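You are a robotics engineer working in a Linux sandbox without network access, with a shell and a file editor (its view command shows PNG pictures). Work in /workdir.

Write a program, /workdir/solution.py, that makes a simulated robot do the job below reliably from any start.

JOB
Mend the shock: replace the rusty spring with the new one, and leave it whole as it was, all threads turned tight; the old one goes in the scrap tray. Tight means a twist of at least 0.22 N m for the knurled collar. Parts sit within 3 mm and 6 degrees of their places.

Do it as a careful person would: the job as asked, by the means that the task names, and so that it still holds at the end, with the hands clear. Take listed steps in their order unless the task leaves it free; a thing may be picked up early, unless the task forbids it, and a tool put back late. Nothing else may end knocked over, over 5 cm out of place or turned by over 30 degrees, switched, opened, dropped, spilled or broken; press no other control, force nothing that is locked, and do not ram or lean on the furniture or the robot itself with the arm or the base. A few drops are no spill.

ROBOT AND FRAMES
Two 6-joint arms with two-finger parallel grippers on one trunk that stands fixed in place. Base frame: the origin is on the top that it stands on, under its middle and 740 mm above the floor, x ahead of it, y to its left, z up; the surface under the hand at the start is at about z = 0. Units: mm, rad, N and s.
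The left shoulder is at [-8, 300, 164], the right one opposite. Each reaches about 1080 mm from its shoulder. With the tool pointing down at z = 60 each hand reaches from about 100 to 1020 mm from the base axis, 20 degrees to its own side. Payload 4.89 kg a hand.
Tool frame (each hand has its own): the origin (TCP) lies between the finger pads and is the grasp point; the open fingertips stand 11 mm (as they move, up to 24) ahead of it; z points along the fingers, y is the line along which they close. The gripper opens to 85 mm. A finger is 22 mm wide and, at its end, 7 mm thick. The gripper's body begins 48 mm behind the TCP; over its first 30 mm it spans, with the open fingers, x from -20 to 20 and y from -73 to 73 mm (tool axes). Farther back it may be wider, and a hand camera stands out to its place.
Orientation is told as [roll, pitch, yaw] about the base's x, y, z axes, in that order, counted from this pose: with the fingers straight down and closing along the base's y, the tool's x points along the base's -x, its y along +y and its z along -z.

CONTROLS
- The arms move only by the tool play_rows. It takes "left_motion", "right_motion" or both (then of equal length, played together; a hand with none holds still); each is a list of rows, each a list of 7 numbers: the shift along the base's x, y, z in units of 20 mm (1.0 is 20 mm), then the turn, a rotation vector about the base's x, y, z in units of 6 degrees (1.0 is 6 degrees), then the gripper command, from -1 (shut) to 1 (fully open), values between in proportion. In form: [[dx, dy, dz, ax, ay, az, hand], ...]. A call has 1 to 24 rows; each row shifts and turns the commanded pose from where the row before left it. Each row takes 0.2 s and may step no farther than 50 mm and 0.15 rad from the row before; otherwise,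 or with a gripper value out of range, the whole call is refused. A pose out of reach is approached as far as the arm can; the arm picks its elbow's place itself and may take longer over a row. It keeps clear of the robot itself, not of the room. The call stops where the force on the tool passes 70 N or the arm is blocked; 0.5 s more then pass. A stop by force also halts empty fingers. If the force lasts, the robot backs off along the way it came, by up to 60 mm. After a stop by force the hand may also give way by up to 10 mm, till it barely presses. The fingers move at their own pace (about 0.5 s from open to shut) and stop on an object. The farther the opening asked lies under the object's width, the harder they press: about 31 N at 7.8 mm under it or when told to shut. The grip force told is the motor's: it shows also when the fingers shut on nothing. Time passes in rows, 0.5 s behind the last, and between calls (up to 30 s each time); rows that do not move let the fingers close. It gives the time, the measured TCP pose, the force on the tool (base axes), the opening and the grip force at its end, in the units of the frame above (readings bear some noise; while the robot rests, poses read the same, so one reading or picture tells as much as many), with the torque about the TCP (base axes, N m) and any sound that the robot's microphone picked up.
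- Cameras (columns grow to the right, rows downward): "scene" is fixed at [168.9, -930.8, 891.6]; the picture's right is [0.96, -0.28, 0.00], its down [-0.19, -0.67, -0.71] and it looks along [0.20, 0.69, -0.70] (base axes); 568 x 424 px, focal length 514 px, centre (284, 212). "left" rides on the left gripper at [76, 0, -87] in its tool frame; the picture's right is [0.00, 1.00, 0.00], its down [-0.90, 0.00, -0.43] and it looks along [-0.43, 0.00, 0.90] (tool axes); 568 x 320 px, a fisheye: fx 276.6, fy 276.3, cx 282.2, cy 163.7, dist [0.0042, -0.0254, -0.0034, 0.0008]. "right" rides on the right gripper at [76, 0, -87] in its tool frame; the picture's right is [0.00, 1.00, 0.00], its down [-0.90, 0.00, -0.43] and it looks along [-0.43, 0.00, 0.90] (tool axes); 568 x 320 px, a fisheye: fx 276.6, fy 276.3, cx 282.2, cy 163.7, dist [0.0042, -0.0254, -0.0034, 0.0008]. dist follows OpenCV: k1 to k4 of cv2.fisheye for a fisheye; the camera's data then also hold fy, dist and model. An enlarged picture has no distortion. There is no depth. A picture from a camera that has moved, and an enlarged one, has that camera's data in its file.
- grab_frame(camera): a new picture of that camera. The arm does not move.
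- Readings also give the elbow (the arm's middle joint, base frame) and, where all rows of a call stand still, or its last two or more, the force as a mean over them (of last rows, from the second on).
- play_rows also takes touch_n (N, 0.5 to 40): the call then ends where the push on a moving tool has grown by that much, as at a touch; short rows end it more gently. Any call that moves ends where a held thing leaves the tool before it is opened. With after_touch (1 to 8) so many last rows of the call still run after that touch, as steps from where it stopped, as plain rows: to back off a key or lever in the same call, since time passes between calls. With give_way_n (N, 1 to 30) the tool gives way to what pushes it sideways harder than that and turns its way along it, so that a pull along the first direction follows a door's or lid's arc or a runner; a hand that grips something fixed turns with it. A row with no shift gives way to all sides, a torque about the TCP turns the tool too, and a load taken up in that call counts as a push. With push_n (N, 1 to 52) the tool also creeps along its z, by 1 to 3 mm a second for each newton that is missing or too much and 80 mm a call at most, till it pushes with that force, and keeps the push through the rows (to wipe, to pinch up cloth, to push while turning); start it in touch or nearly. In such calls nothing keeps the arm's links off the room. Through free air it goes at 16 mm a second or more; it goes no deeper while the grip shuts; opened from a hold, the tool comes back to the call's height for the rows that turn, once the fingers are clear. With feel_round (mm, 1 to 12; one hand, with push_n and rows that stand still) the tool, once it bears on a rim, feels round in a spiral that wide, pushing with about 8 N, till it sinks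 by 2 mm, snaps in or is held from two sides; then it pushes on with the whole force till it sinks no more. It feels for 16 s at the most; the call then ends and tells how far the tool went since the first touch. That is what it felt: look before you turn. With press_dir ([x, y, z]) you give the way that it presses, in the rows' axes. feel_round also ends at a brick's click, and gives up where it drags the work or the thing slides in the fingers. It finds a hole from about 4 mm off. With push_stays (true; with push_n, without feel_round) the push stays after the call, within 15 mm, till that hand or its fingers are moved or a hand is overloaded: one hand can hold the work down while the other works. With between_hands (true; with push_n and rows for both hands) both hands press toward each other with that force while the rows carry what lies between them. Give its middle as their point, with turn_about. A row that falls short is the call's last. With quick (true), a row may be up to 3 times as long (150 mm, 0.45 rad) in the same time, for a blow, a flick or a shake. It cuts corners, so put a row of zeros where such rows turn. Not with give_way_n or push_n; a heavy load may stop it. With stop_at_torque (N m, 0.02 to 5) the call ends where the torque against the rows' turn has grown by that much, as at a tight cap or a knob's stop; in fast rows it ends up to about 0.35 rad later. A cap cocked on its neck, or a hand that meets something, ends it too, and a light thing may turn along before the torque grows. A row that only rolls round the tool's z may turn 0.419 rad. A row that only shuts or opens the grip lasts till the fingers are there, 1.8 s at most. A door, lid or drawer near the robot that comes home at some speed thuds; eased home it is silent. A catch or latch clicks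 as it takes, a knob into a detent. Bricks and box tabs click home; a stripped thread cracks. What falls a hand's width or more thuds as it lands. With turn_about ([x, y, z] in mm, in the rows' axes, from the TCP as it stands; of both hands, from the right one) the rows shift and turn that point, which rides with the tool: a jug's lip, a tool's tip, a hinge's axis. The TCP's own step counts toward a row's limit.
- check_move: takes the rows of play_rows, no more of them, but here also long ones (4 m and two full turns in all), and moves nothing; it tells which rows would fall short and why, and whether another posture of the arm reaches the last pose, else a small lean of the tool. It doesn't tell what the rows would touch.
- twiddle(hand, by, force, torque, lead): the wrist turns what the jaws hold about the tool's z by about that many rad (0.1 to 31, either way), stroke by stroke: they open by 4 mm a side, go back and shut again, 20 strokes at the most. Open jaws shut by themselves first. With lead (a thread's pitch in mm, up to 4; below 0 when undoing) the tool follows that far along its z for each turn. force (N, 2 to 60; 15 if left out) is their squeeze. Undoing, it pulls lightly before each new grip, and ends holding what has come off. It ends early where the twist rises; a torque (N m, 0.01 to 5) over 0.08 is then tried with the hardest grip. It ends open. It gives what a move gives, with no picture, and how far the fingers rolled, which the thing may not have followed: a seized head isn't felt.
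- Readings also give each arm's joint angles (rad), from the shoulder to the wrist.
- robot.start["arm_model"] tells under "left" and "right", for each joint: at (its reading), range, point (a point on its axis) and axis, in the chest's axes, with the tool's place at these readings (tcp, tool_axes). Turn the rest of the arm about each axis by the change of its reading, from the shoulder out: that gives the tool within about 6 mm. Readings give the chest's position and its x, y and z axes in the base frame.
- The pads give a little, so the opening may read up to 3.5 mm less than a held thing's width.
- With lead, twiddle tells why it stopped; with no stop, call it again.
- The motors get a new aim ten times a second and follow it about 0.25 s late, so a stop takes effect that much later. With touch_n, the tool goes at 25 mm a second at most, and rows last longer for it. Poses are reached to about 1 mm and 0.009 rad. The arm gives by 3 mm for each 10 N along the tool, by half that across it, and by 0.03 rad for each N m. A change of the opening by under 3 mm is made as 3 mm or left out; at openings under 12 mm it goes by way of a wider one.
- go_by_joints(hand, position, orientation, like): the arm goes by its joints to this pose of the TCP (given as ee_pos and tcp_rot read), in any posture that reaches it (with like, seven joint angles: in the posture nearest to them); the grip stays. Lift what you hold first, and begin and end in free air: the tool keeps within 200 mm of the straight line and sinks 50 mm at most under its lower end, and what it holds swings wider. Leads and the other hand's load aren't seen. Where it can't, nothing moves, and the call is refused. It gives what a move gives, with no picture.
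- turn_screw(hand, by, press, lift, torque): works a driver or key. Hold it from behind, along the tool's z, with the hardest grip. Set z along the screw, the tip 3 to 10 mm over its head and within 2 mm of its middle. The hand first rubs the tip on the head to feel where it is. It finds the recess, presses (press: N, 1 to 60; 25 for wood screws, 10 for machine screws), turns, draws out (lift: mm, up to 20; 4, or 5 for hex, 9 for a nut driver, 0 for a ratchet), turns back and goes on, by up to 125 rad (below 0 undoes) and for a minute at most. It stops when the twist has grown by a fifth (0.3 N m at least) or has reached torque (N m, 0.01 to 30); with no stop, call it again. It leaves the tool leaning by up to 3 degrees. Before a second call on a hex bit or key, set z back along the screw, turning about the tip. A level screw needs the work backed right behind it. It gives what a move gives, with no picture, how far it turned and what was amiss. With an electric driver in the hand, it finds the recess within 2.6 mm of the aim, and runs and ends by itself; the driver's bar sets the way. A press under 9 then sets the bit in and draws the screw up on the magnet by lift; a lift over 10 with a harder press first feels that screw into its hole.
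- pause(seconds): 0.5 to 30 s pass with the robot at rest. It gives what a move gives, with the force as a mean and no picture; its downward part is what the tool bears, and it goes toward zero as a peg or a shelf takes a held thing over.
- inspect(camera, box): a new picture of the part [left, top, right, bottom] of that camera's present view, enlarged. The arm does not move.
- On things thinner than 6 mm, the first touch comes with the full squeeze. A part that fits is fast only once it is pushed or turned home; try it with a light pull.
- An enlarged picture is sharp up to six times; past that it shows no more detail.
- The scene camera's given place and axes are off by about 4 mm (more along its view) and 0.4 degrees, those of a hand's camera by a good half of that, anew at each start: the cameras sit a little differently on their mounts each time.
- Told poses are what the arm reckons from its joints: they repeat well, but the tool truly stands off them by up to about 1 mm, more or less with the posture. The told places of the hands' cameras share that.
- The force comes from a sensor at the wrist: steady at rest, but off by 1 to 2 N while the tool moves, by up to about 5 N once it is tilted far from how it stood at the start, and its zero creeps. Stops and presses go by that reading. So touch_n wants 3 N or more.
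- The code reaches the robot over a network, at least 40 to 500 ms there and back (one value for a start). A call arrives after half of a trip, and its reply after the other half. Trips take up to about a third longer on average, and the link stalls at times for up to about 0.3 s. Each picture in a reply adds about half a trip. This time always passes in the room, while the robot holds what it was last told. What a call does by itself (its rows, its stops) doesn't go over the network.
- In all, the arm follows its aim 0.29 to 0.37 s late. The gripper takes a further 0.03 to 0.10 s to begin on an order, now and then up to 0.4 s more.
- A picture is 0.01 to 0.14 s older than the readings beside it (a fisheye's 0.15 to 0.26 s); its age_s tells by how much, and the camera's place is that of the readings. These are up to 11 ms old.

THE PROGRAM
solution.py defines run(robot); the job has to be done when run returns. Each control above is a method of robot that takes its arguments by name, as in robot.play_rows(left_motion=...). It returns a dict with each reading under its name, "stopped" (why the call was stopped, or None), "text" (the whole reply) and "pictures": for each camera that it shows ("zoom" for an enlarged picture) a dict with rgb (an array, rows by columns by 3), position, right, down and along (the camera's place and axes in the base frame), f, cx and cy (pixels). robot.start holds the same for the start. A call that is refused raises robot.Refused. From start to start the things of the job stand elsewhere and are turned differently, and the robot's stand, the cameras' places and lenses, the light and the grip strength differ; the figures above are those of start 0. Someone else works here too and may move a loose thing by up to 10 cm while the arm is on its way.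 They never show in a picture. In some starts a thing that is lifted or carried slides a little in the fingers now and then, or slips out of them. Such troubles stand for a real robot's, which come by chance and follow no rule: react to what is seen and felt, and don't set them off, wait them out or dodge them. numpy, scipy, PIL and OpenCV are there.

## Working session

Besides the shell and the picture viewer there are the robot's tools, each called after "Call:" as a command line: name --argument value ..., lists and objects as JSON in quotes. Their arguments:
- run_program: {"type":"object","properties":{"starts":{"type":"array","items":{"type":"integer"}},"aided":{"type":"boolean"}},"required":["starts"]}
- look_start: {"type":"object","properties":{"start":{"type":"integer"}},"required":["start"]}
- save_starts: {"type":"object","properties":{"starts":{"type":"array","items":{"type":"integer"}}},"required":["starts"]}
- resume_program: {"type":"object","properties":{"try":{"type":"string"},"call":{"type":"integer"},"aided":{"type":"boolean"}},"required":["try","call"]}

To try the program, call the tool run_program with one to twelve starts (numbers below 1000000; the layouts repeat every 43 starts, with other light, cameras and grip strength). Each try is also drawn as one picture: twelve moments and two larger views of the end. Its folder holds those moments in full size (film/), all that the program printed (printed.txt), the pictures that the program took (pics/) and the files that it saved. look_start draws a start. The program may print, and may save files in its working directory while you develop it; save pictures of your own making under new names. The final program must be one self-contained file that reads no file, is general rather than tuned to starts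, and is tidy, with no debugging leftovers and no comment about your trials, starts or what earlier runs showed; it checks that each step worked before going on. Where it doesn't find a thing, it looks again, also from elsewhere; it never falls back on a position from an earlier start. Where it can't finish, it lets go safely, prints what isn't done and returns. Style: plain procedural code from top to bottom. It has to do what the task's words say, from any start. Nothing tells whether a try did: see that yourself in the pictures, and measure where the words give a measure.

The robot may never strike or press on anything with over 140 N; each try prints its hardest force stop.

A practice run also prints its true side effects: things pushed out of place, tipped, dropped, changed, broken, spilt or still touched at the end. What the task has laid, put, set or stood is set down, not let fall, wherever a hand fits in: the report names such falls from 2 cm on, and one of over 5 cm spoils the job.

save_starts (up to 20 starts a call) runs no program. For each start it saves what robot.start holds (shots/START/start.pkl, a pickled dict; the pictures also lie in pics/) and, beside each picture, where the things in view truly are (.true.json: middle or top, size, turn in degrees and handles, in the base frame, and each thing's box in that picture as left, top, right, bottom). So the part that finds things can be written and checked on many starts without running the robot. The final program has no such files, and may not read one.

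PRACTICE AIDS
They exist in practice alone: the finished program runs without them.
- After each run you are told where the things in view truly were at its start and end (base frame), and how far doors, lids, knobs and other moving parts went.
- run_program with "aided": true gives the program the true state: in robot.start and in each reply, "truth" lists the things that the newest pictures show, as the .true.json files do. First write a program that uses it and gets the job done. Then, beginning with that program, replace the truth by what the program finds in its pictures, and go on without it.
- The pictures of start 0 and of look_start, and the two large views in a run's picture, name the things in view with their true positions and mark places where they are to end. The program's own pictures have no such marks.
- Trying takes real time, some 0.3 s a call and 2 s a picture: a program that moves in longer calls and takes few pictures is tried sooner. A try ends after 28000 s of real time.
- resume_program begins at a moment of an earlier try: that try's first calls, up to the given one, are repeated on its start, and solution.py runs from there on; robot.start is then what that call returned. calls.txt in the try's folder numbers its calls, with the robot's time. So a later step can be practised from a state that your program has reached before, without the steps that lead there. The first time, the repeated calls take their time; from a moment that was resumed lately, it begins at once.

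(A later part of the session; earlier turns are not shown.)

View /workdir/runs/045_start206/film.png

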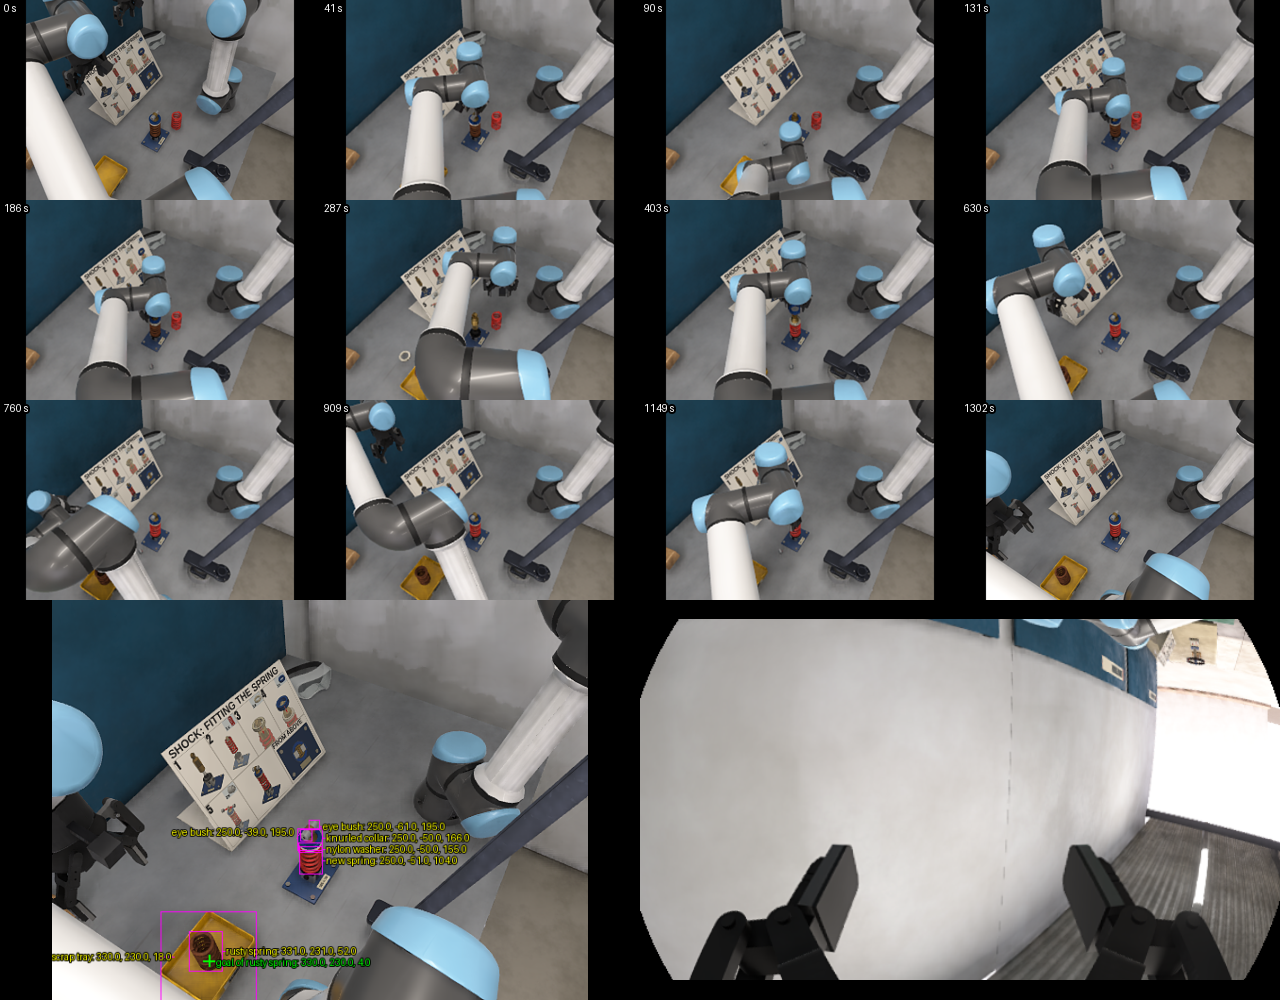

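```bash
cd /workdir && sed -n 420,900p solution.py
```

```text
    """Which points are not behind the shock's body, if the picture is one of the shock."""
    if 'shock' not in pic:
        return np.ones(len(points), bool)
    origin, axes = pic['shock']
    return ~hidden_by(SHAPES['body'], (points - origin) @ axes, (pic['eye'] - origin) @ axes, np.r_[3:120:4.0])


def outline(pic, shape, place, turn):
    """The edges that a part in this pose shows: points in the base frame, pixels and pixel normals."""
    eye = (pic['eye'] - place) @ turn
    points, tangents = coil_outline(eye) if shape == 'spring' else tube_outline(SHAPES[shape], eye)
    clear = in_sight(pic, place + points @ turn.T)
    points, tangents = place + points[clear] @ turn.T, tangents[clear] @ turn.T
    uv = project(pic, points)
    along = unit(project(pic, points + 0.1 * tangents) - uv)
    return points, uv, np.stack([-along[:, 1], along[:, 0]], -1)


# ---------------------------------------------------------------- fitting outlines to a picture

def gradients(image, blur):
    image = cv2.GaussianBlur(image * (110 / max(float(np.median(image)), 30)), (0, 0), blur)
    return cv2.Sobel(image, cv2.CV_32F, 1, 0) / 8, cv2.Sobel(image, cv2.CV_32F, 0, 1) / 8


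def edge_strength(gx, gy, nx, ny):
    across = np.sqrt(((gx * nx + gy * ny) ** 2).mean(-1))
    along = np.sqrt(((gy * nx - gx * ny) ** 2).mean(-1))
    return np.maximum(across - along, 0)


def refine(pic, shape, place, turn, shifts, spins, reach=3.0):
    """Pull a pose onto the picture's edges. Gives the pose and the share of the outline that is found."""
    if 'slopes' not in pic:
        pic['slopes'] = gradients(pic['rgb'], 1.2)
    scale = pic['f'][0] / np.linalg.norm(place - pic['eye'])
    share = 0.0
    for span in (reach, reach, reach * 0.6, 1.3, 1.0, 0.8, 0.7):
        points, uv, normals = outline(pic, shape, place, turn)
        seen = in_frame(pic, uv)
        if seen.sum() < max(20, 0.4 * len(seen)):
            return place, turn, 0.0
        points, uv, normals = points[seen], uv[seen], normals[seen]
        width = max(span * scale, 2.0)
        steps = np.arange(-np.ceil(width), np.ceil(width) + 0.1, 0.5)
        across = uv[:, None] + normals[:, None] * steps[:, None]
        gx, gy = (sample(g, across) for g in pic['slopes'])
        strength = edge_strength(gx, gy, normals[:, 0, None, None], normals[:, 1, None, None])
        peak = (strength[:, 1:-1] >= strength[:, :-2]) & (strength[:, 1:-1] > strength[:, 2:])
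        merit = peak * np.sqrt(strength[:, 1:-1]) * np.exp(-(steps[1:-1] / width) ** 2)
        best = merit.argmax(1) + 1
        found = strength[np.arange(len(best)), best] * (merit.max(1) > 0)
        miss, trust = steps[best], found ** 2 / (found ** 2 + 1.2 ** 2)
        moves = [np.tile(s, (len(points), 1)) for s in shifts] + [np.cross(s, points - place) / 25 for s in spins]
        slope = np.stack([((project(pic, points + 0.1 * m) - uv) * normals).sum(1) / 0.1 for m in moves], 1)
        change = np.zeros(len(moves))
        for _ in range(4):
            weight = trust / (1 + ((miss - slope @ change) / (0.45 * width)) ** 2)
            change = np.linalg.solve(slope.T * weight @ slope + scale ** 2 * 0.2 * np.eye(len(moves)),
                                     slope.T * weight @ miss)
        share = float(np.mean(trust * (np.abs(miss - slope @ change) < max(0.5 * scale, 1.2))))
        place = place + change[:len(shifts)] @ np.array(shifts)
        if len(spins):
            turn = rotation(change[len(shifts):] @ np.array(spins) / 25) @ turn
    return place, turn, share


def edge_scores(pic, shape, poses, offsets, step):
    """For each pose and offset, how much of the outline lies on edges of the picture."""
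    shrink = min(1.0, 1.5 * np.linalg.norm(poses[0][0] - pic['eye']) / (step * pic['f'][0]))
    gx, gy = gradients(cv2.resize(pic['rgb'], None, fx=shrink, fy=shrink, interpolation=cv2.INTER_AREA), 0.6)
    maps = np.array([edge_strength(gx, gy, np.cos(a), np.sin(a)) for a in np.arange(12) * np.pi / 12], np.float32)
    maps = np.pad(maps / (maps + 4), ((0, 0), (1, 1), (1, 1)))
    scores = []
    for place, turn in poses:
        points, _, normals = outline(pic, shape, place, turn)
        bins = np.round(np.arctan2(normals[:, 1], normals[:, 0]) * 12 / np.pi).astype(int) % 12
        every = max(1, len(points) // 90)
        uv = np.round((project(pic, points[::every] + offsets[:, None]) + 0.5) * shrink + 0.5).astype(int)
        rows, columns = uv[..., 1].clip(0, maps.shape[1] - 1), uv[..., 0].clip(0, maps.shape[2] - 1)
        scores.append(maps[bins[::every], rows, columns].mean(1))
    return np.array(scores)


def search(pic, shape, poses, offsets, step):
    """The poses, each at its best offset, the likeliest first."""
    scores = edge_scores(pic, shape, poses, offsets, step)
    return [(poses[i][0] + offsets[scores[i].argmax()], poses[i][1]) for i in np.argsort(-scores.max(1))]


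def lattice(first, second, reach, step):
    a, b = np.meshgrid(*[np.arange(-(reach // step), reach // step + 1) * step] * 2)
    near = np.hypot(a, b) <= reach + 0.01
    return a[near, None] * first + b[near, None] * second


def peaks(score, places, least, count, spacing=60):
    """The places of the highest scores, no two of them close together."""
    score, found = score.copy(), []
    while len(found) < count and score.max() > least:
        found.append(places[np.unravel_index(score.argmax(), score.shape)])
        score[apart(places, found[-1]) < spacing] = least
    return found


def best_fit(fits):
    return max(fits, key=lambda fit: fit[2])


def fit_wire_end(pic, place):
    """Refine an upright spring's pose. Its outline hardly tells how it is turned; the step at its wire's end does."""
    fit = best_fit(refine(pic, 'spring', place, rotation(a * Z), [X, Y, Z], [Z], 2.0) for a in all_round(8))
    ways = np.array([level(a) for a in np.radians(np.arange(-2, 362))])
    ring = fit[0] + SPRING_LENGTH / 2 * Z + (COIL_RADIUS + np.linspace(-2.6, 2.6, 9))[:, None, None] * ways
    strip = np.log(sample(pic['rgb'], project(pic, ring))[..., 0] + 12)
    clear = cv2.erode(in_sight(pic, ring.reshape(-1, 3)).reshape(9, -1).astype(np.uint8), np.ones((5, 21)))
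    step = np.abs(np.median((strip[:, :-4] + strip[:, 1:-3] - strip[:, 3:-1] - strip[:, 4:]) * clear[:, 2:-2], axis=0))
    ends = [(fit, 0.0)] + [(refine(pic, 'spring', fit[0], rotation(bearing(way) * Z), [X, Y, Z], []),
                            step[(ways[2:-2] @ way).argmax()]) for way in peaks(step, ways[2:-2], 0, 4, 0.3)]
    return max(ends, key=lambda end: end[0][2] + 0.4 * min(end[1], 0.5))[0]


# ---------------------------------------------------------------- the bench as a whole

CELL = 4.0
BENCH = np.stack(np.meshgrid(np.arange(40, 860, CELL), np.arange(-620, 660, CELL), [0.0], indexing='ij'), -1)[:, :, 0]


def bench_cell(place):
    cell = np.round((place[..., :2] - BENCH[0, 0, :2]) / CELL).astype(int)
    return cell[..., 0].clip(0, BENCH.shape[0] - 1), cell[..., 1].clip(0, BENCH.shape[1] - 1)


def colour_map(views, colour, heights):
    """For each view and bench cell, how much of the column above the cell shows this colour."""
    return np.array([np.mean([sample(colour_mask(pic, colour), project(pic, BENCH + z * Z)) for z in heights], axis=0)
                     for pic in views], np.float32)


def disc(radius):
    return cv2.getStructuringElement(cv2.MORPH_ELLIPSE, (2 * int(radius / CELL) + 1,) * 2)


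def disc_mean(maps, radius):
    return np.array([cv2.filter2D(m, -1, disc(radius) / disc(radius).sum()) for m in maps])


def distance_to_edge(mask):
    return cv2.distanceTransform(mask.astype(np.uint8), cv2.DIST_L2, 5).clip(0, 500) * CELL


def agreed(maps):
    """What at least two of the views bear out."""
    return np.sqrt(np.maximum(np.sort(maps, axis=0)[-2:].prod(axis=0), 0))


def bare_bench(pic):
    """For each bench cell, how far around it this view shows nothing but plain grey."""
    hsv = balanced(pic)
    shade = np.log(cv2.GaussianBlur(hsv[..., 2], (0, 0), 0.8) + 0.1)
    slope = np.hypot(cv2.Sobel(shade, cv2.CV_32F, 1, 0), cv2.Sobel(shade, cv2.CV_32F, 0, 1)) / 8
    plain = (slope < 0.045) & (hsv[..., 1] < 0.2) & (hsv[..., 2] > 0.35)
    plain = sample(cv2.erode(plain.astype(np.float32), np.ones((2, 2))), project(pic, BENCH)) > 0.5
    return distance_to_edge(np.pad(plain, 1))[1:-1, 1:-1]


def survey():
    """Take pictures of the bench from several places, other ones each time."""
    hand = take_turn(MAIN)
    stations = [[(330, 380), (330, 110), (300, -60), (330, -200)], [(440, 300), (240, 120), (440, -20), (240, -240)],
                [(330, 480), (440, 150), (220, 0), (400, -150)]][state['surveys'] % 3]
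    state['surveys'] += 1
    state['views'] = []
    for x, y in stations:
        travel(hand, np.array([x, y, 450.0]), facing(0, 0.3))
        state['views'].append(wide_view(hand))


def map_bench():
    """Note where the bench is bare, and how far it is to anything unknown that may be tall."""
    bare = np.sort([bare_bench(pic) for pic in state['views']], axis=0)[-2]
    _, labels, sizes, _ = cv2.connectedComponentsWithStats((bare > 8).astype(np.uint8))
    state['bare'] = bare * (labels == 1 + sizes[1:, cv2.CC_STAT_AREA].argmax())
    unknown = distance_to_edge(state['bare'] < 16) > 16
    known = [(state['shock'], 110), (state['tray'][0], 135), (state['last seen']['new spring'], 90)]
    for middle, radius in known + [(foot, 260) for foot in state['foot'].values()]:
        unknown &= apart(BENCH, middle) > radius
    state['open'] = distance_to_edge(cv2.morphologyEx(unknown.astype(np.uint8), cv2.MORPH_OPEN, disc(45)) == 0)


def shock_guesses():
    views = state['views']
    plate = agreed(disc_mean(colour_map(views, 'blue', [6]), 50))
    collar = agreed(disc_mean(colour_map(views, 'blue', [168]), 26))
    spring = agreed(disc_mean(colour_map(views, 'rust', [65, 85, 105, 125]), 18))
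    return peaks(np.cbrt(plate * collar * spring), BENCH, 0.1, 3)


def colour_guesses(name):
    part, score = PARTS[name], np.zeros(BENCH.shape[:2])
    for heights in [[10, 30, 50, 70, 88], [12, 24, 36]] if part['shape'] == 'spring' else [[8]]:
        maps = colour_map(state['views'], part['colour'], heights)
        score = np.maximum(score, agreed(disc_mean(maps, 26)) - 0.7 * agreed(disc_mean(maps, 70)))
    return peaks(score, BENCH, 0.08, 4)


def tray_in(views):
    """The middle of the scrap tray and the corners of its rim, from the view that shows the rim best."""
    trays = []
    for yellow in colour_map(views, 'yellow', [30]):
        blobs = cv2.morphologyEx((yellow > 0.5).astype(np.uint8), cv2.MORPH_CLOSE, np.ones((3, 3)))
        for contour in cv2.findContours(blobs, cv2.RETR_EXTERNAL, cv2.CHAIN_APPROX_SIMPLE)[0]:
            box = cv2.minAreaRect(contour)
            corners = BENCH[0, 0] + CELL * np.c_[cv2.boxPoints(box)[:, ::-1], np.zeros(4)]
            trays.append((np.abs(np.sort(box[1]) * CELL - [128, 158]).max(), corners.mean(0), corners))
    trays = [tray for tray in trays if tray[0] < 24]
    return min(trays, key=lambda tray: tray[0])[1:] if trays else None


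# ---------------------------------------------------------------- choosing poses that leave room

def on_shock(place):
    return bool(place[2] > 75 and apart(place, state['shock']) < 32)


def border(corners, count):
    return np.linspace(corners, np.roll(corners, -1, axis=0), count, endpoint=False, axis=1).reshape(-1, 3)


def plate(scale=1.0):
    """The corners of the plate that the shock stands on."""
    return state['shock'] + scale * PLATE_CORNERS @ rotation(state['shock yaw'] * Z).T


def depth_in(corners, place):
    """How far the place lies inside the rectangle that has these corners; below 0 if it lies outside."""
    sides = corners[[1, 3]] - corners[0]
    return (np.linalg.norm(sides, axis=1) / 2 - np.abs((place - corners.mean(0)) @ unit(sides).T)).min(-1)


def floors(place, margin):
    """The heights of the surfaces that lie within this margin of the place, the one right under it first."""
    depths = {PLATE_TOP: depth_in(plate(), place), TRAY_FLOOR: depth_in(state['tray'][1], place)}
    depths[0.0] = -max(depths.values())
    return sorted((height for height in depths if depths[height] >= -margin), key=depths.get, reverse=True)


def obstacles(but):
    """The shock, its plate and the loose parts, as groups of upright cylinders: middles, radius, height."""
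    things = [([state['shock']], 27.5, 207), (border(plate(0.92), 14), 4.5, PLATE_TOP), (plate(0.8), 7, 13)]
    for name, pose in state['lies'].items():
        if name != but and pose is not None and not on_shock(pose[0]):
            (middle, turn), shape = pose, PARTS[name]['shape']
            length, radius = {'bush': (4, 11), 'spring': (47, 26)}.get(shape, (5, 26))
            top = middle[2] + (length + 2 if upright(turn) else radius)
            things.append(([middle + t * length * turn[:, 2] for t in (-1, 0, 1)], radius, top))
    return things


def arm_balls(hand, place, turn):
    """Balls (x, y, z, radius) that enclose the arm, from the shoulder out; None if the pose is out of reach."""
    shoulder, forward = state['foot'][hand], level(middle_yaw(hand, place, turn))
    inward = SIDE[hand] * np.cross(forward, Z)
    wrist = place - WRIST_TO_TCP * turn[:, 2]
    bend = wrist - WRIST_BEND * unit(SIDE[hand] * np.cross(inward, turn[:, 2]))
    end = bend - WRIST_OFFSET * inward
    span = np.linalg.norm(end - shoulder)
    by_trunk = apart(np.linspace(place, wrist, 4), np.zeros(2)).min() < 125
    if not 200 < span < UPPER_ARM + FOREARM - 14 or apart(wrist, shoulder) < 190 or by_trunk:
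        return None
    lift = (np.arctan2(end[2] - shoulder[2], (end - shoulder) @ forward)
            + np.arccos((UPPER_ARM ** 2 + span ** 2 - FOREARM ** 2) / (2 * UPPER_ARM * span)))
    elbow, aside = shoulder + UPPER_ARM * (np.cos(lift) * forward + np.sin(lift) * Z), 138 * inward
    links = [(shoulder, shoulder + aside, 86), (shoulder + aside, elbow + aside, 62), (elbow, end, 55),
             (end, bend, 70), (bend, wrist, 55), (wrist, place - 170 * turn[:, 2], 45)]
    return np.vstack([np.c_[np.linspace(a, b, 6), np.full(6, radius)] for a, b, radius in links])


def fingertip_reach(opening):
    return np.interp(opening, [19, 50, 65, 85], [24.4, 21.0, 17.7, 11.0])


def hand_points(opening):
    """Points on the outside of the hand, in the tool's axes; the first four are the fingertips' corners."""
    half, tip = opening / 2, fingertip_reach(opening)
    sections = (11, 5, tip), (11, 12, -5), (14, 30, -30), (11, 1, -5), (14, 10, -30)
    fingers = [(x * width, y * (half + out), z) for width, out, z in sections for x in (-1, 1) for y in (-1, 1)]
    bars = [(-20, 73, -50), (20, 73, -50), (-42, 20, -100), (-25, 45, -100), (25, 45, -100), (-45, 15, -150),
            (55, 15, -65), (80, 25, -62), (102, 22, -75), (102, 22, -112)]
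    return np.array(fingers + [(x, y, z) for x, width, z in bars for y in np.linspace(-width, width, 2 + width // 7)])


def crowding(hand, name, place, turn, opening, target=None):
    """How hemmed in the arm is in this pose: 0 in the clear, 25 at a touch.

    It is infinite out of reach, or where the hand would meet the shock or reach across the tray's wall.
    """
    arm, points = arm_balls(hand, place, turn), place + hand_points(opening) @ turn.T
    if (arm is None or arm_balls(hand, at_height(place, max(place[2], HIGH)), turn) is None
            or abs(wrist_roll(hand, place, turn)) > 2.85 or points[4:, 2].min() < 5):
        return np.inf
    balls = np.r_[np.c_[points, np.zeros(len(points))], arm]
    foot = next(foot for other, foot in state['foot'].items() if other != hand)
    folded_arm = [([foot], 85, 250), ([foot + 98 * np.array([-1, SIDE[hand], 0])], 75, 700)]
    inside = depth_in(state['tray'][1], balls[:, :3])
    sides = [(np.sign(inside[:4].mean()) * inside - 6, 36)]
    sides += [(apart(balls[:, None], np.array(middles)).min(1) - radius, top)
              for middles, radius, top in obstacles(name) + folded_arm] + [(state['open'][bench_cell(balls)], 270)]
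    gaps = []
    for beside, top in sides:
        above = balls[:, 2] - top
        gaps.append((np.where((beside > 0) & (above > 0), np.hypot(beside, above), np.maximum(beside, above))
                     - balls[:, 3]).min())
    if gaps[0] < -12 or gaps[1] < 1.5:
        return np.inf
    gaps = np.array(gaps + [(np.linalg.norm(points[:, None] - arm[:12, :3], axis=-1) - arm[:12, 3]).min()])
    weights = np.r_[0.5, 1, 0.2, 0.2, np.ones(len(gaps) - 4)]
    cost = weights @ np.maximum(25 - gaps, 0) ** 2 / 25 + 10 * np.maximum(-gaps, 0).sum()
    if target is not None:
        sight = np.linspace(place + turn @ state['lens'][hand]['eye'], target, 20)
        cost += 60 * np.any((apart(sight, state['shock']) < 45) & (sight[:, 2] < 215) & (sight[:, 2] > 50))
    return cost


def clearest(hands, name, options, opening, target=None):
    """Of the options (place, turn, cost), the one that suits a hand best. One that failed before counts less."""
    def cost(choice):
        hand, place, turn, extra = choice
        under = place + np.array([[100, 0, 0], [0, 65, 0], [0, -65, 0]]) @ turn.T
        failed = sum(h == hand and np.linalg.norm(p - place) < 30 and np.trace(t.T @ turn) > 2.8
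                     for h, p, t in state['failed'])
        return (crowding(hand, name, place, turn, opening, target) + extra + 25 * (hand != MAIN) + 60 * failed
                + 2 * abs(wrist_roll(hand, place, turn)) - np.minimum(state['bare'][bench_cell(under)], 25).sum() / 10)
    choices = [(hand, *option) for hand in hands for option in options]
    costs = [cost(choice) for choice in choices]
    if not choices or min(costs) > 900:
        raise Trouble(f'there is no room to work with the {name}')
    state['chosen'] = choices[int(np.argmin(costs))][:3]
    return state['chosen']


def free_spots(name):
    """Bare spots of the bench near the shock, from which the left hand can take the part again, with their costs."""
    room = np.min([state['open'] - 40, state['bare'] + 12, -depth_in(state['tray'][1], BENCH) - 6,
                   apart(BENCH, state['shock']) - 70], axis=0)
    for middles, radius, top in obstacles(name):
        room = np.minimum(room, apart(BENCH[:, :, None], np.array(middles)).min(-1) - radius - 45 * (top > 60))
    reach = apart(BENCH, state['foot'][MAIN])
    merit = (np.minimum(room, 78) - 0.08 * apart(BENCH, state['shock']) - np.maximum(190 - BENCH[..., 0], 0)
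             - np.maximum(reach - 660, 0) - np.maximum(310 - reach, 0)
             - np.maximum(310 - apart(BENCH, state['foot']['right']), 0))
    spots = []
    for spot in peaks(np.where(room > 42, merit, -50), BENCH, -50, 10, 50):
        place = spot + (PARTS[name]['on_bench'] + PARTS[name]['ahead']) * Z
        retake = min(crowding(MAIN, name, place, facing(yaw), PARTS[name]['opening']) for yaw in all_round(6))
        spots.append((spot, merit.max() - merit[bench_cell(spot)] + min(4 * retake, 80)))
    return spots


# ---------------------------------------------------------------- finding the shock, the tray and the parts

def fit_shock(pic, guess, yaws, reach):
    poses = [(guess, rotation(yaw * Z)) for yaw in yaws]
    return best_fit(refine(pic, 'shock', place, turn, [X, Y, Z], [Z])
                    for place, turn in search(pic, 'shock', poses, lattice(X, Y, reach, 2.0), 2.0)[:3])


def measure_shock(guess):
    """Look at the shock's top from four sides. That gives its place and the camera's mounting error."""
    hand = take_turn(MAIN)
    travel(hand, at_height(guess, 300), facing(middle_yaw(hand, guess)))
    guess = at_height(guess, EYE_HEIGHT)
    place, turn, share = fit_shock(close_view(hand, guess - 15 * Z, 62), guess, all_round()[:12], 28)
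    if share < 0.5:
        return False
    place, yaw = at_height(place, EYE_HEIGHT), bearing(turn[:, 0])
    equations = [np.c_[np.zeros((3, 3)), 0.1 * np.eye(3)], [[0, 0, 2, 0, 0, 0]]]
    places, turns = [np.zeros(3), [2 * EYE_HEIGHT]], []
    for angle in np.array([-0.75, -0.25, 0.25, 0.75]) * np.pi:
        travel(hand, at_height(place, LOW), facing(middle_yaw(hand, place) + angle))
        pic = close_view(hand, place - 15 * Z, 40)
        seen, turn, share = fit_shock(pic, place, [yaw], 8)
        if share > 0.55:
            equations.append(np.c_[np.eye(3), -pic['axes'].T])
            places.append(seen)
            turns.append(wrap(bearing(turn[:, 0]) - yaw))
    if len(turns) < 3:
        return False
    solved = np.linalg.lstsq(np.vstack(equations), np.concatenate(places), rcond=None)[0]
    state['shock'], state['mount'][hand] = solved[:3], state['mount'][hand] + solved[3:]
    state['shock yaw'] = wrap(2 * (yaw + np.median(turns))) / 2
    return True


def bush_way(name):
    """The direction from the eye out along this bush."""
    return PARTS[name]['side'] * level(state['shock yaw'] + np.pi / 2)


def seat(name):
    """The pose of the part when it is in its place on the shock."""
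    if name in BUSHES:
        return state['shock'] + BUSH_OFFSET * bush_way(name), on_side(-bush_way(name))
    return at_height(state['shock'], PARTS[name]['on_shock']), np.eye(3)


def find_tray():
    """Look at the tray from above, following it if it has been moved."""
    hand = take_turn(MAIN)
    for _ in range(4):
        travel(hand, at_height(state['tray'][0], HIGH), facing(middle_yaw(hand, state['tray'][0])))
        tray = tray_in([wide_view(hand)])
        if tray is None:
            survey()
            tray = tray_in(state['views']) or state['tray']
        elif apart(tray[0], state['tray'][0]) < 25:
            state['tray'] = tray
            return tray[0]
        state['tray'] = tray
    raise Trouble('the scrap tray was not found')


def stances(name, under):
    """The ways in which the part may rest on this point of a surface, in groups, the likeliest first."""
    part = PARTS[name]
    lying = [on_side(level(yaw)) for yaw in all_round()]
    if part['shape'] == 'bush':
        return [[(under + part['on_bench'] * Z, turn) for turn in lying],
                [(under + 7.5 * Z, np.eye(3)), (under + 13.2 * Z, DOWN)]]
    phases = [rotation(phase * Z) for phase in all_round(12 if part['shape'] == 'spring' else 1)]
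    others = [(under + part['width'] / 2 * Z, turn @ phase) for turn in lying[:12] for phase in phases[::2]]
    if part['shape'] != 'spring':
        others += [(under + (part['on_bench'] * np.cos(tilt) + 25 * np.sin(tilt)) * Z, rotation(tilt * level(yaw)))
                   for tilt, count in ((0.3, 6), (0.7, 10), (1.15, 14)) for yaw in all_round(count)]
    return [[(under + part['on_bench'] * Z, phase) for phase in phases], others]


def fit_leaning(pic, name, guess, slope):
    """Fit a spring at any tilt, as when it leans on something: first its hull to its patch of colour, then its wire."""
    mask = cv2.morphologyEx(colour_mask(pic, PARTS[name]['colour']).astype(np.uint8), cv2.MORPH_OPEN, np.ones((7, 7)))
    count, labels, sizes, _ = cv2.connectedComponentsWithStats(cv2.morphologyEx(mask, cv2.MORPH_CLOSE, np.ones((9, 9))))
    if count < 2:
        return guess, np.eye(3), 0.0
    pixels = np.argwhere(labels == 1 + sizes[1:, cv2.CC_STAT_AREA].argmax())[:, ::-1]
    ways = np.array([level(a)[:2] for a in all_round(36)])
    outermost = pixels[(pixels @ ways.T).argmax(0)]
    ways, outermost = ways[in_frame(pic, outermost)], outermost[in_frame(pic, outermost)]
    hull = np.array([radius * level(a) + side * z * Z for a in all_round(36) for side in (-1, 1)
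                     for radius, z in ((23.3, SPRING_LENGTH / 2), (24.1, SPRING_LENGTH / 2 - 5))])

    def attitude(p):
        return on_side(level(p[3] / 40)) @ rotation(-p[4] / 40 * Y)

    def miss(p):
        return np.r_[(project(pic, p[:3] + hull @ attitude(p).T) @ ways.T).max(0) - (outermost * ways).sum(1),
                     (p[:3] - guess) / 30]

    found = min((least_squares(miss, [*guess, 40 * yaw, 40 * slope], loss='soft_l1', f_scale=2, max_nfev=25)
                 for yaw in all_round(6)), key=lambda fit: fit.cost).x
    if np.linalg.norm(found[:3] - guess) > 110:
        return guess, np.eye(3), 0.0
    return best_fit(refine(pic, 'spring', found[:3], attitude(found) @ rotation(phase * Z), [X, Y, Z], [X, Y, Z])
                    for phase in all_round(12))


def looks_like(pic, name, place, turn):
    """Whether the part's surface in this pose has the part's colour, or none if it is grey."""
    part = PARTS[name]
    around = np.array([level(a) for a in all_round()])
    if part['shape'] == 'spring':
        surface = coil(np.arange(0, COIL_TURNS, 0.05))
    elif part['shape'] == 'bush':
        surface = 6 * around
    else:
        surface = 21 * around + 4 * np.sign((pic['eye'] - place) @ turn[:, 2]) * Z
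    uv = project(pic, place + surface @ turn.T)
    uv = uv[in_frame(pic, uv)]
    if len(uv) < 10:
        return False
    if part['colour']:
        return sample(colour_mask(pic, part['colour']), uv).mean() > 0.45
```

```bash
cd /workdir && sed -n 900,1330p solution.py
```

```text
        return sample(colour_mask(pic, part['colour']), uv).mean() > 0.45
    return np.median(sample(balanced(pic), uv)[:, 1]) < 0.33


def is_smooth(pic, place, turn):
    """Whether the picture shows no sharp edges within a bush's outline, as print or a drawing would."""
    uv = outline(pic, 'bush', place, turn)[1]
    inner = (uv[::7, None] + uv[::5]).reshape(-1, 2) / 2
    margin = max(1.3 * pic['f'][0] / np.linalg.norm(place - pic['eye']), 3)
    inner = inner[apart(inner[:, None], uv).min(1) > margin]
    if len(inner) < 10:
        return True
    gx, gy = (sample(slope, inner) for slope in pic['slopes'])
    return np.percentile(np.sqrt((gx ** 2 + gy ** 2).mean(-1)), 90) < 14


def fit_resting(pic, name, guess, reach):
    """The best pose of the part on the bench that the picture shows, with the share of its outline found."""
    shape, best = PARTS[name]['shape'], (guess, np.eye(3), 0.0)
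    step, count = {'bush': (1.25, 12), 'spring': (2.5, 4)}.get(shape, (2.0, 4))
    if shape == 'spring':
        best = fit_leaning(pic, name, at_height(guess, 40), 0.5)
    heights = floors(guess, 0 if shape == 'spring' else reach)
    for groups in zip(*[stances(name, at_height(guess, height)) for height in heights]):
        if best[2] > (0.65 if shape == 'spring' else 0.78):
            break
        for poses in groups:
            for place, turn in search(pic, shape, poses, lattice(X, Y, reach, step), step)[:count]:
                spins = ([] if upright(turn) else [Z]) + ([turn[:, 2]] if shape == 'spring' else [])
                fit = refine(pic, shape, place, turn, [X, Y], spins)
                if fit[2] < 0.8:
                    raised = refine(pic, shape, fit[0], fit[1], [X, Y, Z], [X, Y, Z], 4.0)
                    if raised[2] > fit[2] + 0.1 and -4 < raised[0][2] - place[2] < 20:
                        fit = raised
                floating = shape == 'bush' and not -3 < fit[0][2] - floors(fit[0], 0)[0] - 9.3 < 7
                if (fit[2] > best[2] and not floating and looks_like(pic, name, *fit[:2])
                        and (shape != 'bush' or is_smooth(pic, *fit[:2]))):
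                    best = fit
    if shape == 'spring' and best[2] > 0.4 and abs(best[1][2, 2]) > 0.998:
        best = fit_wire_end(pic, best[0])
    return best


def edgewise(name, pose, eye):
    """Whether the part is a ring that shows this eye only its edge, which any straight strip resembles."""
    return name in RINGS and abs(unit(pose[0] - eye) @ pose[1][:, 2]) < 0.45


def look_for(name, guess, reach, expected=True):
    """Hover over the guess and measure the part's pose; None if it is not there.

    One good picture will do where the part is expected; otherwise two from different sides have to agree.
    """
    spring, yaws, fits, fit = PARTS[name]['shape'] == 'spring', [], [], (at_height(guess, 0), np.eye(3))
    for look in range(5):
        target, height = at_height(guess, 45 if spring else 10), 165 if spring else 125
        options = [(place, turn, rise / 8 + 40 * abs(pitch) + 40 * sum(abs(wrap(yaw - y)) < 1.0 for y in yaws)
                    + 90 * edgewise(name, fit, place + turn @ state['lens'][MAIN]['eye']))
                   for yaw in all_round(12) for pitch in (0, 0.5, -0.5) for turn in [facing(yaw, pitch)]
                   for rise in (0, 115) for place in [target - (height + rise - target[2]) * turn[:, 2]]]
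        hand, place, turn = clearest(SIDE, name, options, 85 + reach, target)
        take_turn(hand)
        state['opening'][hand] = 85
        travel(hand, place, turn)
        pic = close_view(hand, target, reach + (50 if spring else 28))
        fit = fit_resting(pic, name, guess, reach)
        if fit[2] < 0.42 or (look and edgewise(name, fit, pic['eye'])):
            break
        if apart(fit[0], guess) < 12 and not edgewise(name, fit, pic['eye']):
            if expected and fit[2] > (0.68 if spring else 0.76) and (spring or right_way_up(name, fit[1])):
                return fit[:2]
            for other, yaw in zip(fits, yaws):
                if (np.linalg.norm(other[0] - fit[0]) < 4.5 and abs(other[1][:, 2] @ fit[1][:, 2]) > 0.98
                        and abs(wrap(yaw - yaw_of(turn))) > 0.9 and other[2] + fit[2] > (1.0 if spring else 1.2)):
                    return best_fit([other, fit])[:2]
            fits.append(fit)
            yaws.append(yaw_of(turn))
        guess, reach = fit[0], 10
    if fits and best_fit(fits)[2] > (0.5 if spring else 0.7 if expected else 0.85):
        return best_fit(fits)[:2]
    return None


def fit_on_shock(pic, name):
    """The best pose of the part on the shock: in line with its seat or, for a ring, cocked on the shoulder."""
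    shape, (middle, attitude) = PARTS[name]['shape'], seat(name)
    poses = [(middle, rotation(phase * Z) @ attitude) for phase in all_round(12 if shape == 'spring' else 1)]
    offsets = np.arange(-2, 8)[:, None] * bush_way(name) if name in BUSHES else np.arange(-2, 36)[:, None] * Z
    fits = [refine(pic, shape, *pose, [X, Y, Z], []) for pose in search(pic, shape, poses, offsets, 1.5)[:3]]
    if shape == 'spring':
        return fit_wire_end(pic, best_fit(fits)[0])
    if name in RINGS and best_fit(fits)[2] < 0.62:
        poses = [(at_height(middle, z), rotation(tilt * level(yaw))) for z in (160, 167, 174, 181, 188)
                 for tilt, count in ((0.2, 6), (0.42, 10), (0.65, 12)) for yaw in all_round(count)]
        fits += [refine(pic, shape, *pose, [X, Y, Z], [X, Y])
                 for pose in search(pic, shape, poses, lattice(X, Y, 8, 2.0), 2.0)[:6]]
    return best_fit(fits)


def look_on_shock(name):
    """The pose of the part if it is on the shock, in its place or a little way out of it; else None."""
    hand, middle = take_turn(MAIN), seat(name)[0]
    yaw = bearing(-bush_way(name)) if name in BUSHES else state['shock yaw']
    for extra in (0.0, 0.6):
        state['opening'][hand] = 85
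        roll = np.clip(wrist_roll(hand, middle, facing(yaw + extra)), -2.8, 2.8)
        travel(hand, at_height(middle, LOW), facing(middle_yaw(hand, middle) + roll))
        pic = close_view(hand, at_height(middle, max(middle[2], 155)), 28 if name in BUSHES else 52)
        pic['shock'] = state['shock'], rotation(state['shock yaw'] * Z)
        place, turn, share = fit_on_shock(pic, name)
        if share > 0.5 and looks_like(pic, name, place, turn):
            return place, turn
    return None


def look_for_perched(name):
    """The pose of a spring that has caught on the shock's top, seen from well above it; else None."""
    hand = take_turn(MAIN)
    for roll in (0.0, 1.5):
        state['opening'][hand] = 85
        travel(hand, at_height(state['shock'], HIGH), facing(middle_yaw(hand, state['shock']) + roll))
        pic = close_view(hand, state['shock'], 80)
        pic['shock'] = state['shock'], rotation(state['shock yaw'] * Z)
        place, turn, share = fit_leaning(pic, name, state['shock'], 1.3)
        if share > 0.5:
            return (place, turn) if on_shock(place) and place[2] > 130 else None
    return None


def patch_guesses(pic, name, patch):
    """The fits of the part to this picture of the bench, the best first."""
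    shape, places, scores = PARTS[name]['shape'], [], []
    for middle in patch + 62 * np.array([X + Y, X - Y, Y - X, -X - Y]):
        offsets = lattice(X, Y, 90, 2.0)
        places.append(middle + offsets)
        usual, unusual = (edge_scores(pic, shape, poses, offsets, 2.0).max(0) for poses in stances(name, middle))
        scores.append(np.maximum(usual, 0.9 * unusual))
    places, scores = np.vstack(places), np.concatenate(scores)
    scores *= np.where(state['open'][bench_cell(places)] > 0, 1.0, 0.6) * (apart(places, np.zeros(2)) > 100)
    if shape == 'bush':
        scores *= sample(balanced(pic), project(pic, places + 12 * Z), 1.0)[:, 1] < 0.33
    for other, pose in state['lies'].items():
        if other != name and pose is not None and not on_shock(pose[0]):
            scores[apart(places, pose[0]) < 16] = 0
    fits = [fit_resting(pic, name, place, 7) for place in peaks(scores, places, 0.2, 10, 20)]
    return [fit for fit in sorted(fits, key=lambda fit: -fit[2]) if fit[2] > 0.5]


def sweep_guesses(name):
    """Go over the bench patch by patch, the nearest first, and yield places that look like the part.

    Weak likenesses, and those that lie in what the bench held from the start, come last.
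    """
    start, doubtful = at_height(state['last seen'][name], 0), []
    patches = [p for p in start + lattice(X, Y, 850, 170.0) if 30 < p[0] < 720 and abs(p[1]) < 620]
    yaw = (0.0, np.pi / 2, -np.pi / 2)[state['sweeps'] % 3]
    state['sweeps'] += 1
    for patch in sorted(patches, key=lambda p: apart(p, start)):
        hand = take_turn(MAIN)
        out = at_height(np.maximum(patch, [220, -600, 0]) - state['foot'][hand], 0)
        over = state['foot'][hand] + unit(out) * np.clip(np.linalg.norm(out), 300, 760)
        state['opening'][hand] = 85
        travel(hand, at_height(over, HIGH), facing(yaw))
        for place, turn, share in patch_guesses(close_view(hand, patch, 145), name, patch):
            if state['open'][bench_cell(place)] > 0 and share > (0.5 if right_way_up(name, turn) else 0.7):
                yield place
            else:
                doubtful.append((share + 0.2 * right_way_up(name, turn), place))
    yield from (place for _, place in sorted(doubtful, key=lambda guess: -guess[0])[:6])


def sightings(name):
    """Look for the part where it was last seen, then on the shock, then all over the bench."""
    part, last = PARTS[name], state['last seen'][name]
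    if last[2] < 75:
        yield look_for(name, last, 22)
    elif apart(last, state['shock']) < 60:
        yield (look_for_perched(name) if part['shape'] == 'spring' else None) or look_on_shock(name)
    for _ in range(2 if part['colour'] else 0):
        survey()
        for guess in sorted(colour_guesses(name), key=lambda guess: apart(guess, last) > 130):
            yield look_for(name, guess, 35, expected=part['shape'] == 'spring')
    if part['shape'] != 'spring':
        for guess in sweep_guesses(name):
            yield look_for(name, guess, 12, expected=False)


def find(name):
    """Measure where the part is now."""
    forget(name)
    for pose in sightings(name):
        if pose is not None:
            state['lies'][name] = pose
            return pose
    raise Trouble(f'the {name} was not found')


def where(name):
    return state['lies'][name] or find(name)


# ---------------------------------------------------------------- holding and setting down

def over_shock(hand):
    return apart(tcp(hand), state['shock']) < 12


def reach_down(hand, place, turn, opening, depth, back_off=2.0):
    """Bring the open fingers down round a thing, feeling for a touch over the last stretch."""
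    above = place + depth * Z
    if apart(aim(hand), place) > 25 or aim(hand)[2] > above[2] + 100:
        state['opening'][hand] = opening
    travel(hand, above + 25 * Z, turn)
    if abs(jaw_gap(hand) - opening) > 3:
        jaws(hand, opening)
    settle(hand, above, turn)
    if go(hand, place, step=2.0, touch_n=5):
        if tcp(hand)[2] > place[2] + 6:
            raise Trouble('the fingers met something on their way down')
        place = at_height(place, tcp(hand)[2] + back_off)
    settle(hand, place, turn)


def grip(hand, name, width=None):
    jaws(hand, 0)
    if abs(jaw_gap(hand) - (width or PARTS[name]['width'])) > 3.5:
        raise Trouble(f'the fingers missed the {name}')


def note_hold(hand, name, middle, attitude):
    """Note that the hand holds the part, which has this pose."""
    turn = tool_axes(hand)
    offset, attitude = (middle - tcp(hand)) @ turn, turn.T @ attitude
    state['held'][hand], state['lies'][name] = name, None
    state['in hand'] = offset if abs(attitude[1, 2]) > 0.7 else offset * [1, 0, 1], attitude


def held_pose(hand):
    offset, attitude = state['in hand']
    return tcp(hand) + tool_axes(hand) @ offset, tool_axes(hand) @ attitude


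def check_hold(hand):
    """See how the part sits in the fingers now; it may have slid or swung. False if it is not seen."""
    name, (middle, attitude) = state['held'][hand], held_pose(hand)
    shape, (across, between, along) = PARTS[name]['shape'], tool_axes(hand).T
    pivot = tcp(hand) + 16 * along
    pic = close_view(hand, (pivot + middle) / 2, {'bush': 26, 'spring': 50}.get(shape, 38))
    best = refine(pic, shape, middle, attitude, [across, between, along], [between], 2.0)
    if best[2] < 0.7:
        others = {'bush': [np.eye(3), DOWN], 'spring': [rotation(a * Z) for a in all_round(6)]}.get(shape, [np.eye(3)])
        poses = [(pivot + swing @ (middle - pivot), swing @ attitude @ other)
                 for a in np.radians(np.arange(-36, 37, 6)) for swing in [rotation(a * between)] for other in others]
        for place, turn in search(pic, shape, poses, lattice(across, along, 12, 1.5), 1.5)[:5]:
            spins = [between] + [turn[:, 2]] * (shape == 'spring')
            fit = refine(pic, shape, place, turn, [across, between, along], spins, 2.0)
            if fit[2] > best[2] + 0.07:
                best = fit
    if best[2] > 0.38:
        note_hold(hand, name, *best[:2])
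    return best[2] > 0.38


def resting_pitch(name):
    """The pitch of the hand at which the held part is the right way up: a bush lies, the others stand."""
    x, y, z = state['in hand'][1][:, 2]
    return 0.0 if abs(y) > 0.7 else wrap(2 * (np.arctan2(z, x) if name in BUSHES else -np.arctan2(x, z))) / 2


def leave(hand):
    """Note that the held part now rests where it is."""
    name = state['held'][hand]
    state['lies'][name], state['held'][hand] = held_pose(hand), None
    state['last seen'][name] = state['lies'][name][0]
    state['fallen'].discard(name)


def release(hand):
    _, opening = jaw_widths(state['held'][hand], state['in hand'][1])
    leave(hand)
    jaws(hand, opening)
    go(hand, aim(hand) + 45 * Z, step=20)


def lower_until_touch(hand, expected):
    """Lower the hand until what it holds, or else a fingertip, bears on something; slowly near the expected height."""
    if not go(hand, at_height(aim(hand), expected + 6), step=2.5, touch_n=4):
        go(hand, at_height(aim(hand), min(expected - 14, 15)), step=1.0, touch_n=4)


def set_down(hand, spots, floor=0.0, tipped=False):
    """Set the held part on one of the spots: the right way up, or tipped if asked or if the hand cannot right it."""
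    name = state['held'][hand]
    part, spring = PARTS[name], PARTS[name]['shape'] == 'spring'
    for _ in range(1 + spring):
        check_hold(hand)
        wanted, height = resting_pitch(name), floor + part['on_bench']
        if tipped or abs(wanted) > 1.3 or abs(state['in hand'][1][1, 2]) > 0.7:
            wanted, height = wanted - np.sign(wanted) * np.pi / 2, floor + part['width'] / 2
        pitch = np.clip(wanted, -1.05 if spring else -0.62, 1.1)
        options = [(at_height(spot, height) - turn @ state['in hand'][0], turn, cost)
                   for spot, cost in spots for turn in [facing(yaw, pitch) for yaw in all_round()]]
        _, place, turn = clearest([hand], name, options, part['opening'])
        travel(hand, place + 38 * Z, turn)
        spots = [(place + turn @ state['in hand'][0], 0.0)]
    expected = max(place[2], floor + fingertip_reach(jaw_gap(hand)) * np.cos(pitch))
    lower_until_touch(hand, expected)
    if tcp(hand)[2] > expected + 12 + 25 * abs(wanted - pitch):
        state['bare'][apart(BENCH, place) < 40] = 0
        raise Trouble(f'the {name} met something on its way down')
    release(hand)


def lay_aside(hand):
    set_down(hand, free_spots(state['held'][hand]))


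def draw_off(hand):
    """Take the held part up and clear; a bush that is in the eye comes out sideways first."""
    name, middle = state['held'][hand], held_pose(hand)[0]
    if name in BUSHES and np.linalg.norm(middle - state['shock']) < 30:
        go(hand, aim(hand) + bush_way(name) * (BUSH_OFFSET + 20 - (middle - state['shock']) @ bush_way(name)), step=3)
    go(hand, aim(hand) + 12 * Z, step=4)
    go(hand, at_height(aim(hand), max(aim(hand)[2], HIGH if PARTS[name]['shape'] == 'spring' else LOW)), step=15)


def make_safe():
    """After a step has failed: set down what a hand holds, open the jaws and take the hands up."""
    for hand in sorted(state['at work']):
        for tries_left in range(4, -1, -1):
            try:
                if state['held'][hand] and tries_left:
                    draw_off(hand)
                    lay_aside(hand)
                elif state['held'][hand]:
                    lower_until_touch(hand, min(aim(hand)[2] - 6, 110))
                    release(hand)
                elif jaw_gap(hand) > 8 and state['opening'][hand] == 0:
                    jaws(hand, min(jaw_gap(hand) + 16, 85))
                go(hand, at_height(aim(hand), max(aim(hand)[2], LOW)), step=20)
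                break
            except Trouble as trouble:
                print(f'While making safe: {trouble}.')
                state['failed'].append(state['chosen'])


# ---------------------------------------------------------------- taking parts from the bench

def wire_grasps(middle, attitude):
    """Grasps of a lying spring that need no room beside it: the fingers reach into its gaps and pinch two turns."""
    turns, options = np.arange(-1, 0, 0.01) + COIL_TURNS / 2, []
    for lean in (0.0, 0.3, -0.3):
        first = turns[(coil(turns) @ attitude.T @ rotation(lean * attitude[:, 2]) @ Z).argmax()]
        inward = -attitude @ unit(coil(first) * [1, 1, 0])
        along = attitude @ unit(coil(first + 0.01) - coil(first - 0.01))
        place = middle + attitude @ (coil(first) + coil(first + 1)) / 2 - 16.5 * inward
        options += [(place, np.c_[way, np.cross(inward, way), inward], 45 + 20 * abs(lean)) for way in (along, -along)]
    return options


def top_grasps(name, target, yaw, cost):
    """Grasps of a part that is the right way up: straight down, or leaning away from what is in the way."""
    part, options = PARTS[name], []
    tip = fingertip_reach(part['width'])
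    for pitch in (0.0, 0.3, -0.3, 0.55, -0.55):
        turn = facing(yaw, pitch)
        place = target + (part['ahead'] - tip + 4 * abs(np.sin(pitch))) * Z - turn @ [-7 * np.sign(pitch), 0, tip]
        options.append((place, turn, cost + (12 + 15 * abs(pitch) if pitch else 0)))
    return options


def bush_grasps(name, middle, attitude):
    """A lying bush is taken across or end to end, and a standing one aslant, to be laid flat.

    One that rests against something is taken with the edge of the pads, to be moved to where there is room.
    """
    axis = attitude[:, 2]
    if upright(attitude):
        above = middle + (18 if axis[2] > 0 else 12.3) * Z
        options = [(above + 14 * level(yaw), facing(yaw, 0.96), 0.0) for yaw in all_round()]
    else:
        above = middle + PARTS[name]['ahead'] * Z
        options = [option for yaw, (shift, cost) in zip(bearing(axis) + all_round(4), [(-5.5, 0), (2.8, 20)] * 2)
                   for option in top_grasps(name, middle + shift * axis, yaw, cost)]
    return options + [(above + aside * level(yaw), facing(yaw), 35 + 30 * abs(np.prod(axis @ facing(yaw)[:, :2])))
                      for yaw in all_round() for aside in (7, -7)]


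def grasps(name, middle, attitude):
    """The poses (place, turn, cost) in which the part can be taken.

    One that is the wrong way up is taken aslant, to be righted, or else straight, to be moved to where there is room.
    """
    spring, axis, options = PARTS[name]['shape'] == 'spring', attitude[:, 2], []
    if name in BUSHES:
        return bush_grasps(name, middle, attitude)
    if upright(attitude):
        for yaw in all_round():
            roll = wrist_roll(MAIN, state['shock'], facing(spring_yaw(facing(yaw).T @ attitude)))
            cost = 60 * abs(facing(yaw)[:, 1] @ axis) + 12 * (name == 'new spring' and abs(roll) > 2.6)
            options += top_grasps(name, middle, yaw, cost)
        return options
    for yaw in bearing(axis) + all_round(2):
        for pitch in (-0.55, 0, 0.55, 0.8, 1.05) if spring else (-0.55, 0, 1.0):
            turn = facing(yaw, pitch)
            if spring:
                place = middle + 20 * axis * np.sign(pitch * axis @ level(yaw)) - 12 * turn[:, 2]
            else:
                place = middle - turn @ [np.sign(pitch) * 6, 0, 18]
            options.append((place, turn, 10 * abs(pitch - 0.8) + 35 * (pitch == 0)))
    return options + (wire_grasps(middle, attitude) if spring and abs(axis[2]) < 0.12 else [])


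def spring_yaw(attitude):
    """The yaw at which a spring that has this attitude in the hand is turned as the old one was."""
    return state['wire end'] - bearing(DOWN @ attitude[:, 0])


def take_from_bench(name, suits=lambda turn: True):
    part, (middle, attitude) = PARTS[name], where(name)
    options = [option for option in grasps(name, middle, attitude) if suits(option[1])]
    hand, place, turn = clearest(SIDE, name, options, part['opening'])
    width, opening = jaw_widths(name, turn.T @ attitude)
    take_turn(hand)
    state['opening'][hand] = part['opening']
    travel(hand, place + 55 * Z, turn, feel=crowding(hand, name, place + 55 * Z, turn, part['opening']) > 6)
    pic = close_view(hand, middle, {'bush': 26, 'spring': 60}.get(part['shape'], 40))
    seen, _, share = refine(pic, part['shape'], middle, attitude, [X, Y], [], 4.0)
    if share < 0.3:
        raise Trouble(f'the {name} is no longer where it was')
    shift = (seen - middle) * (share > 0.6)
```

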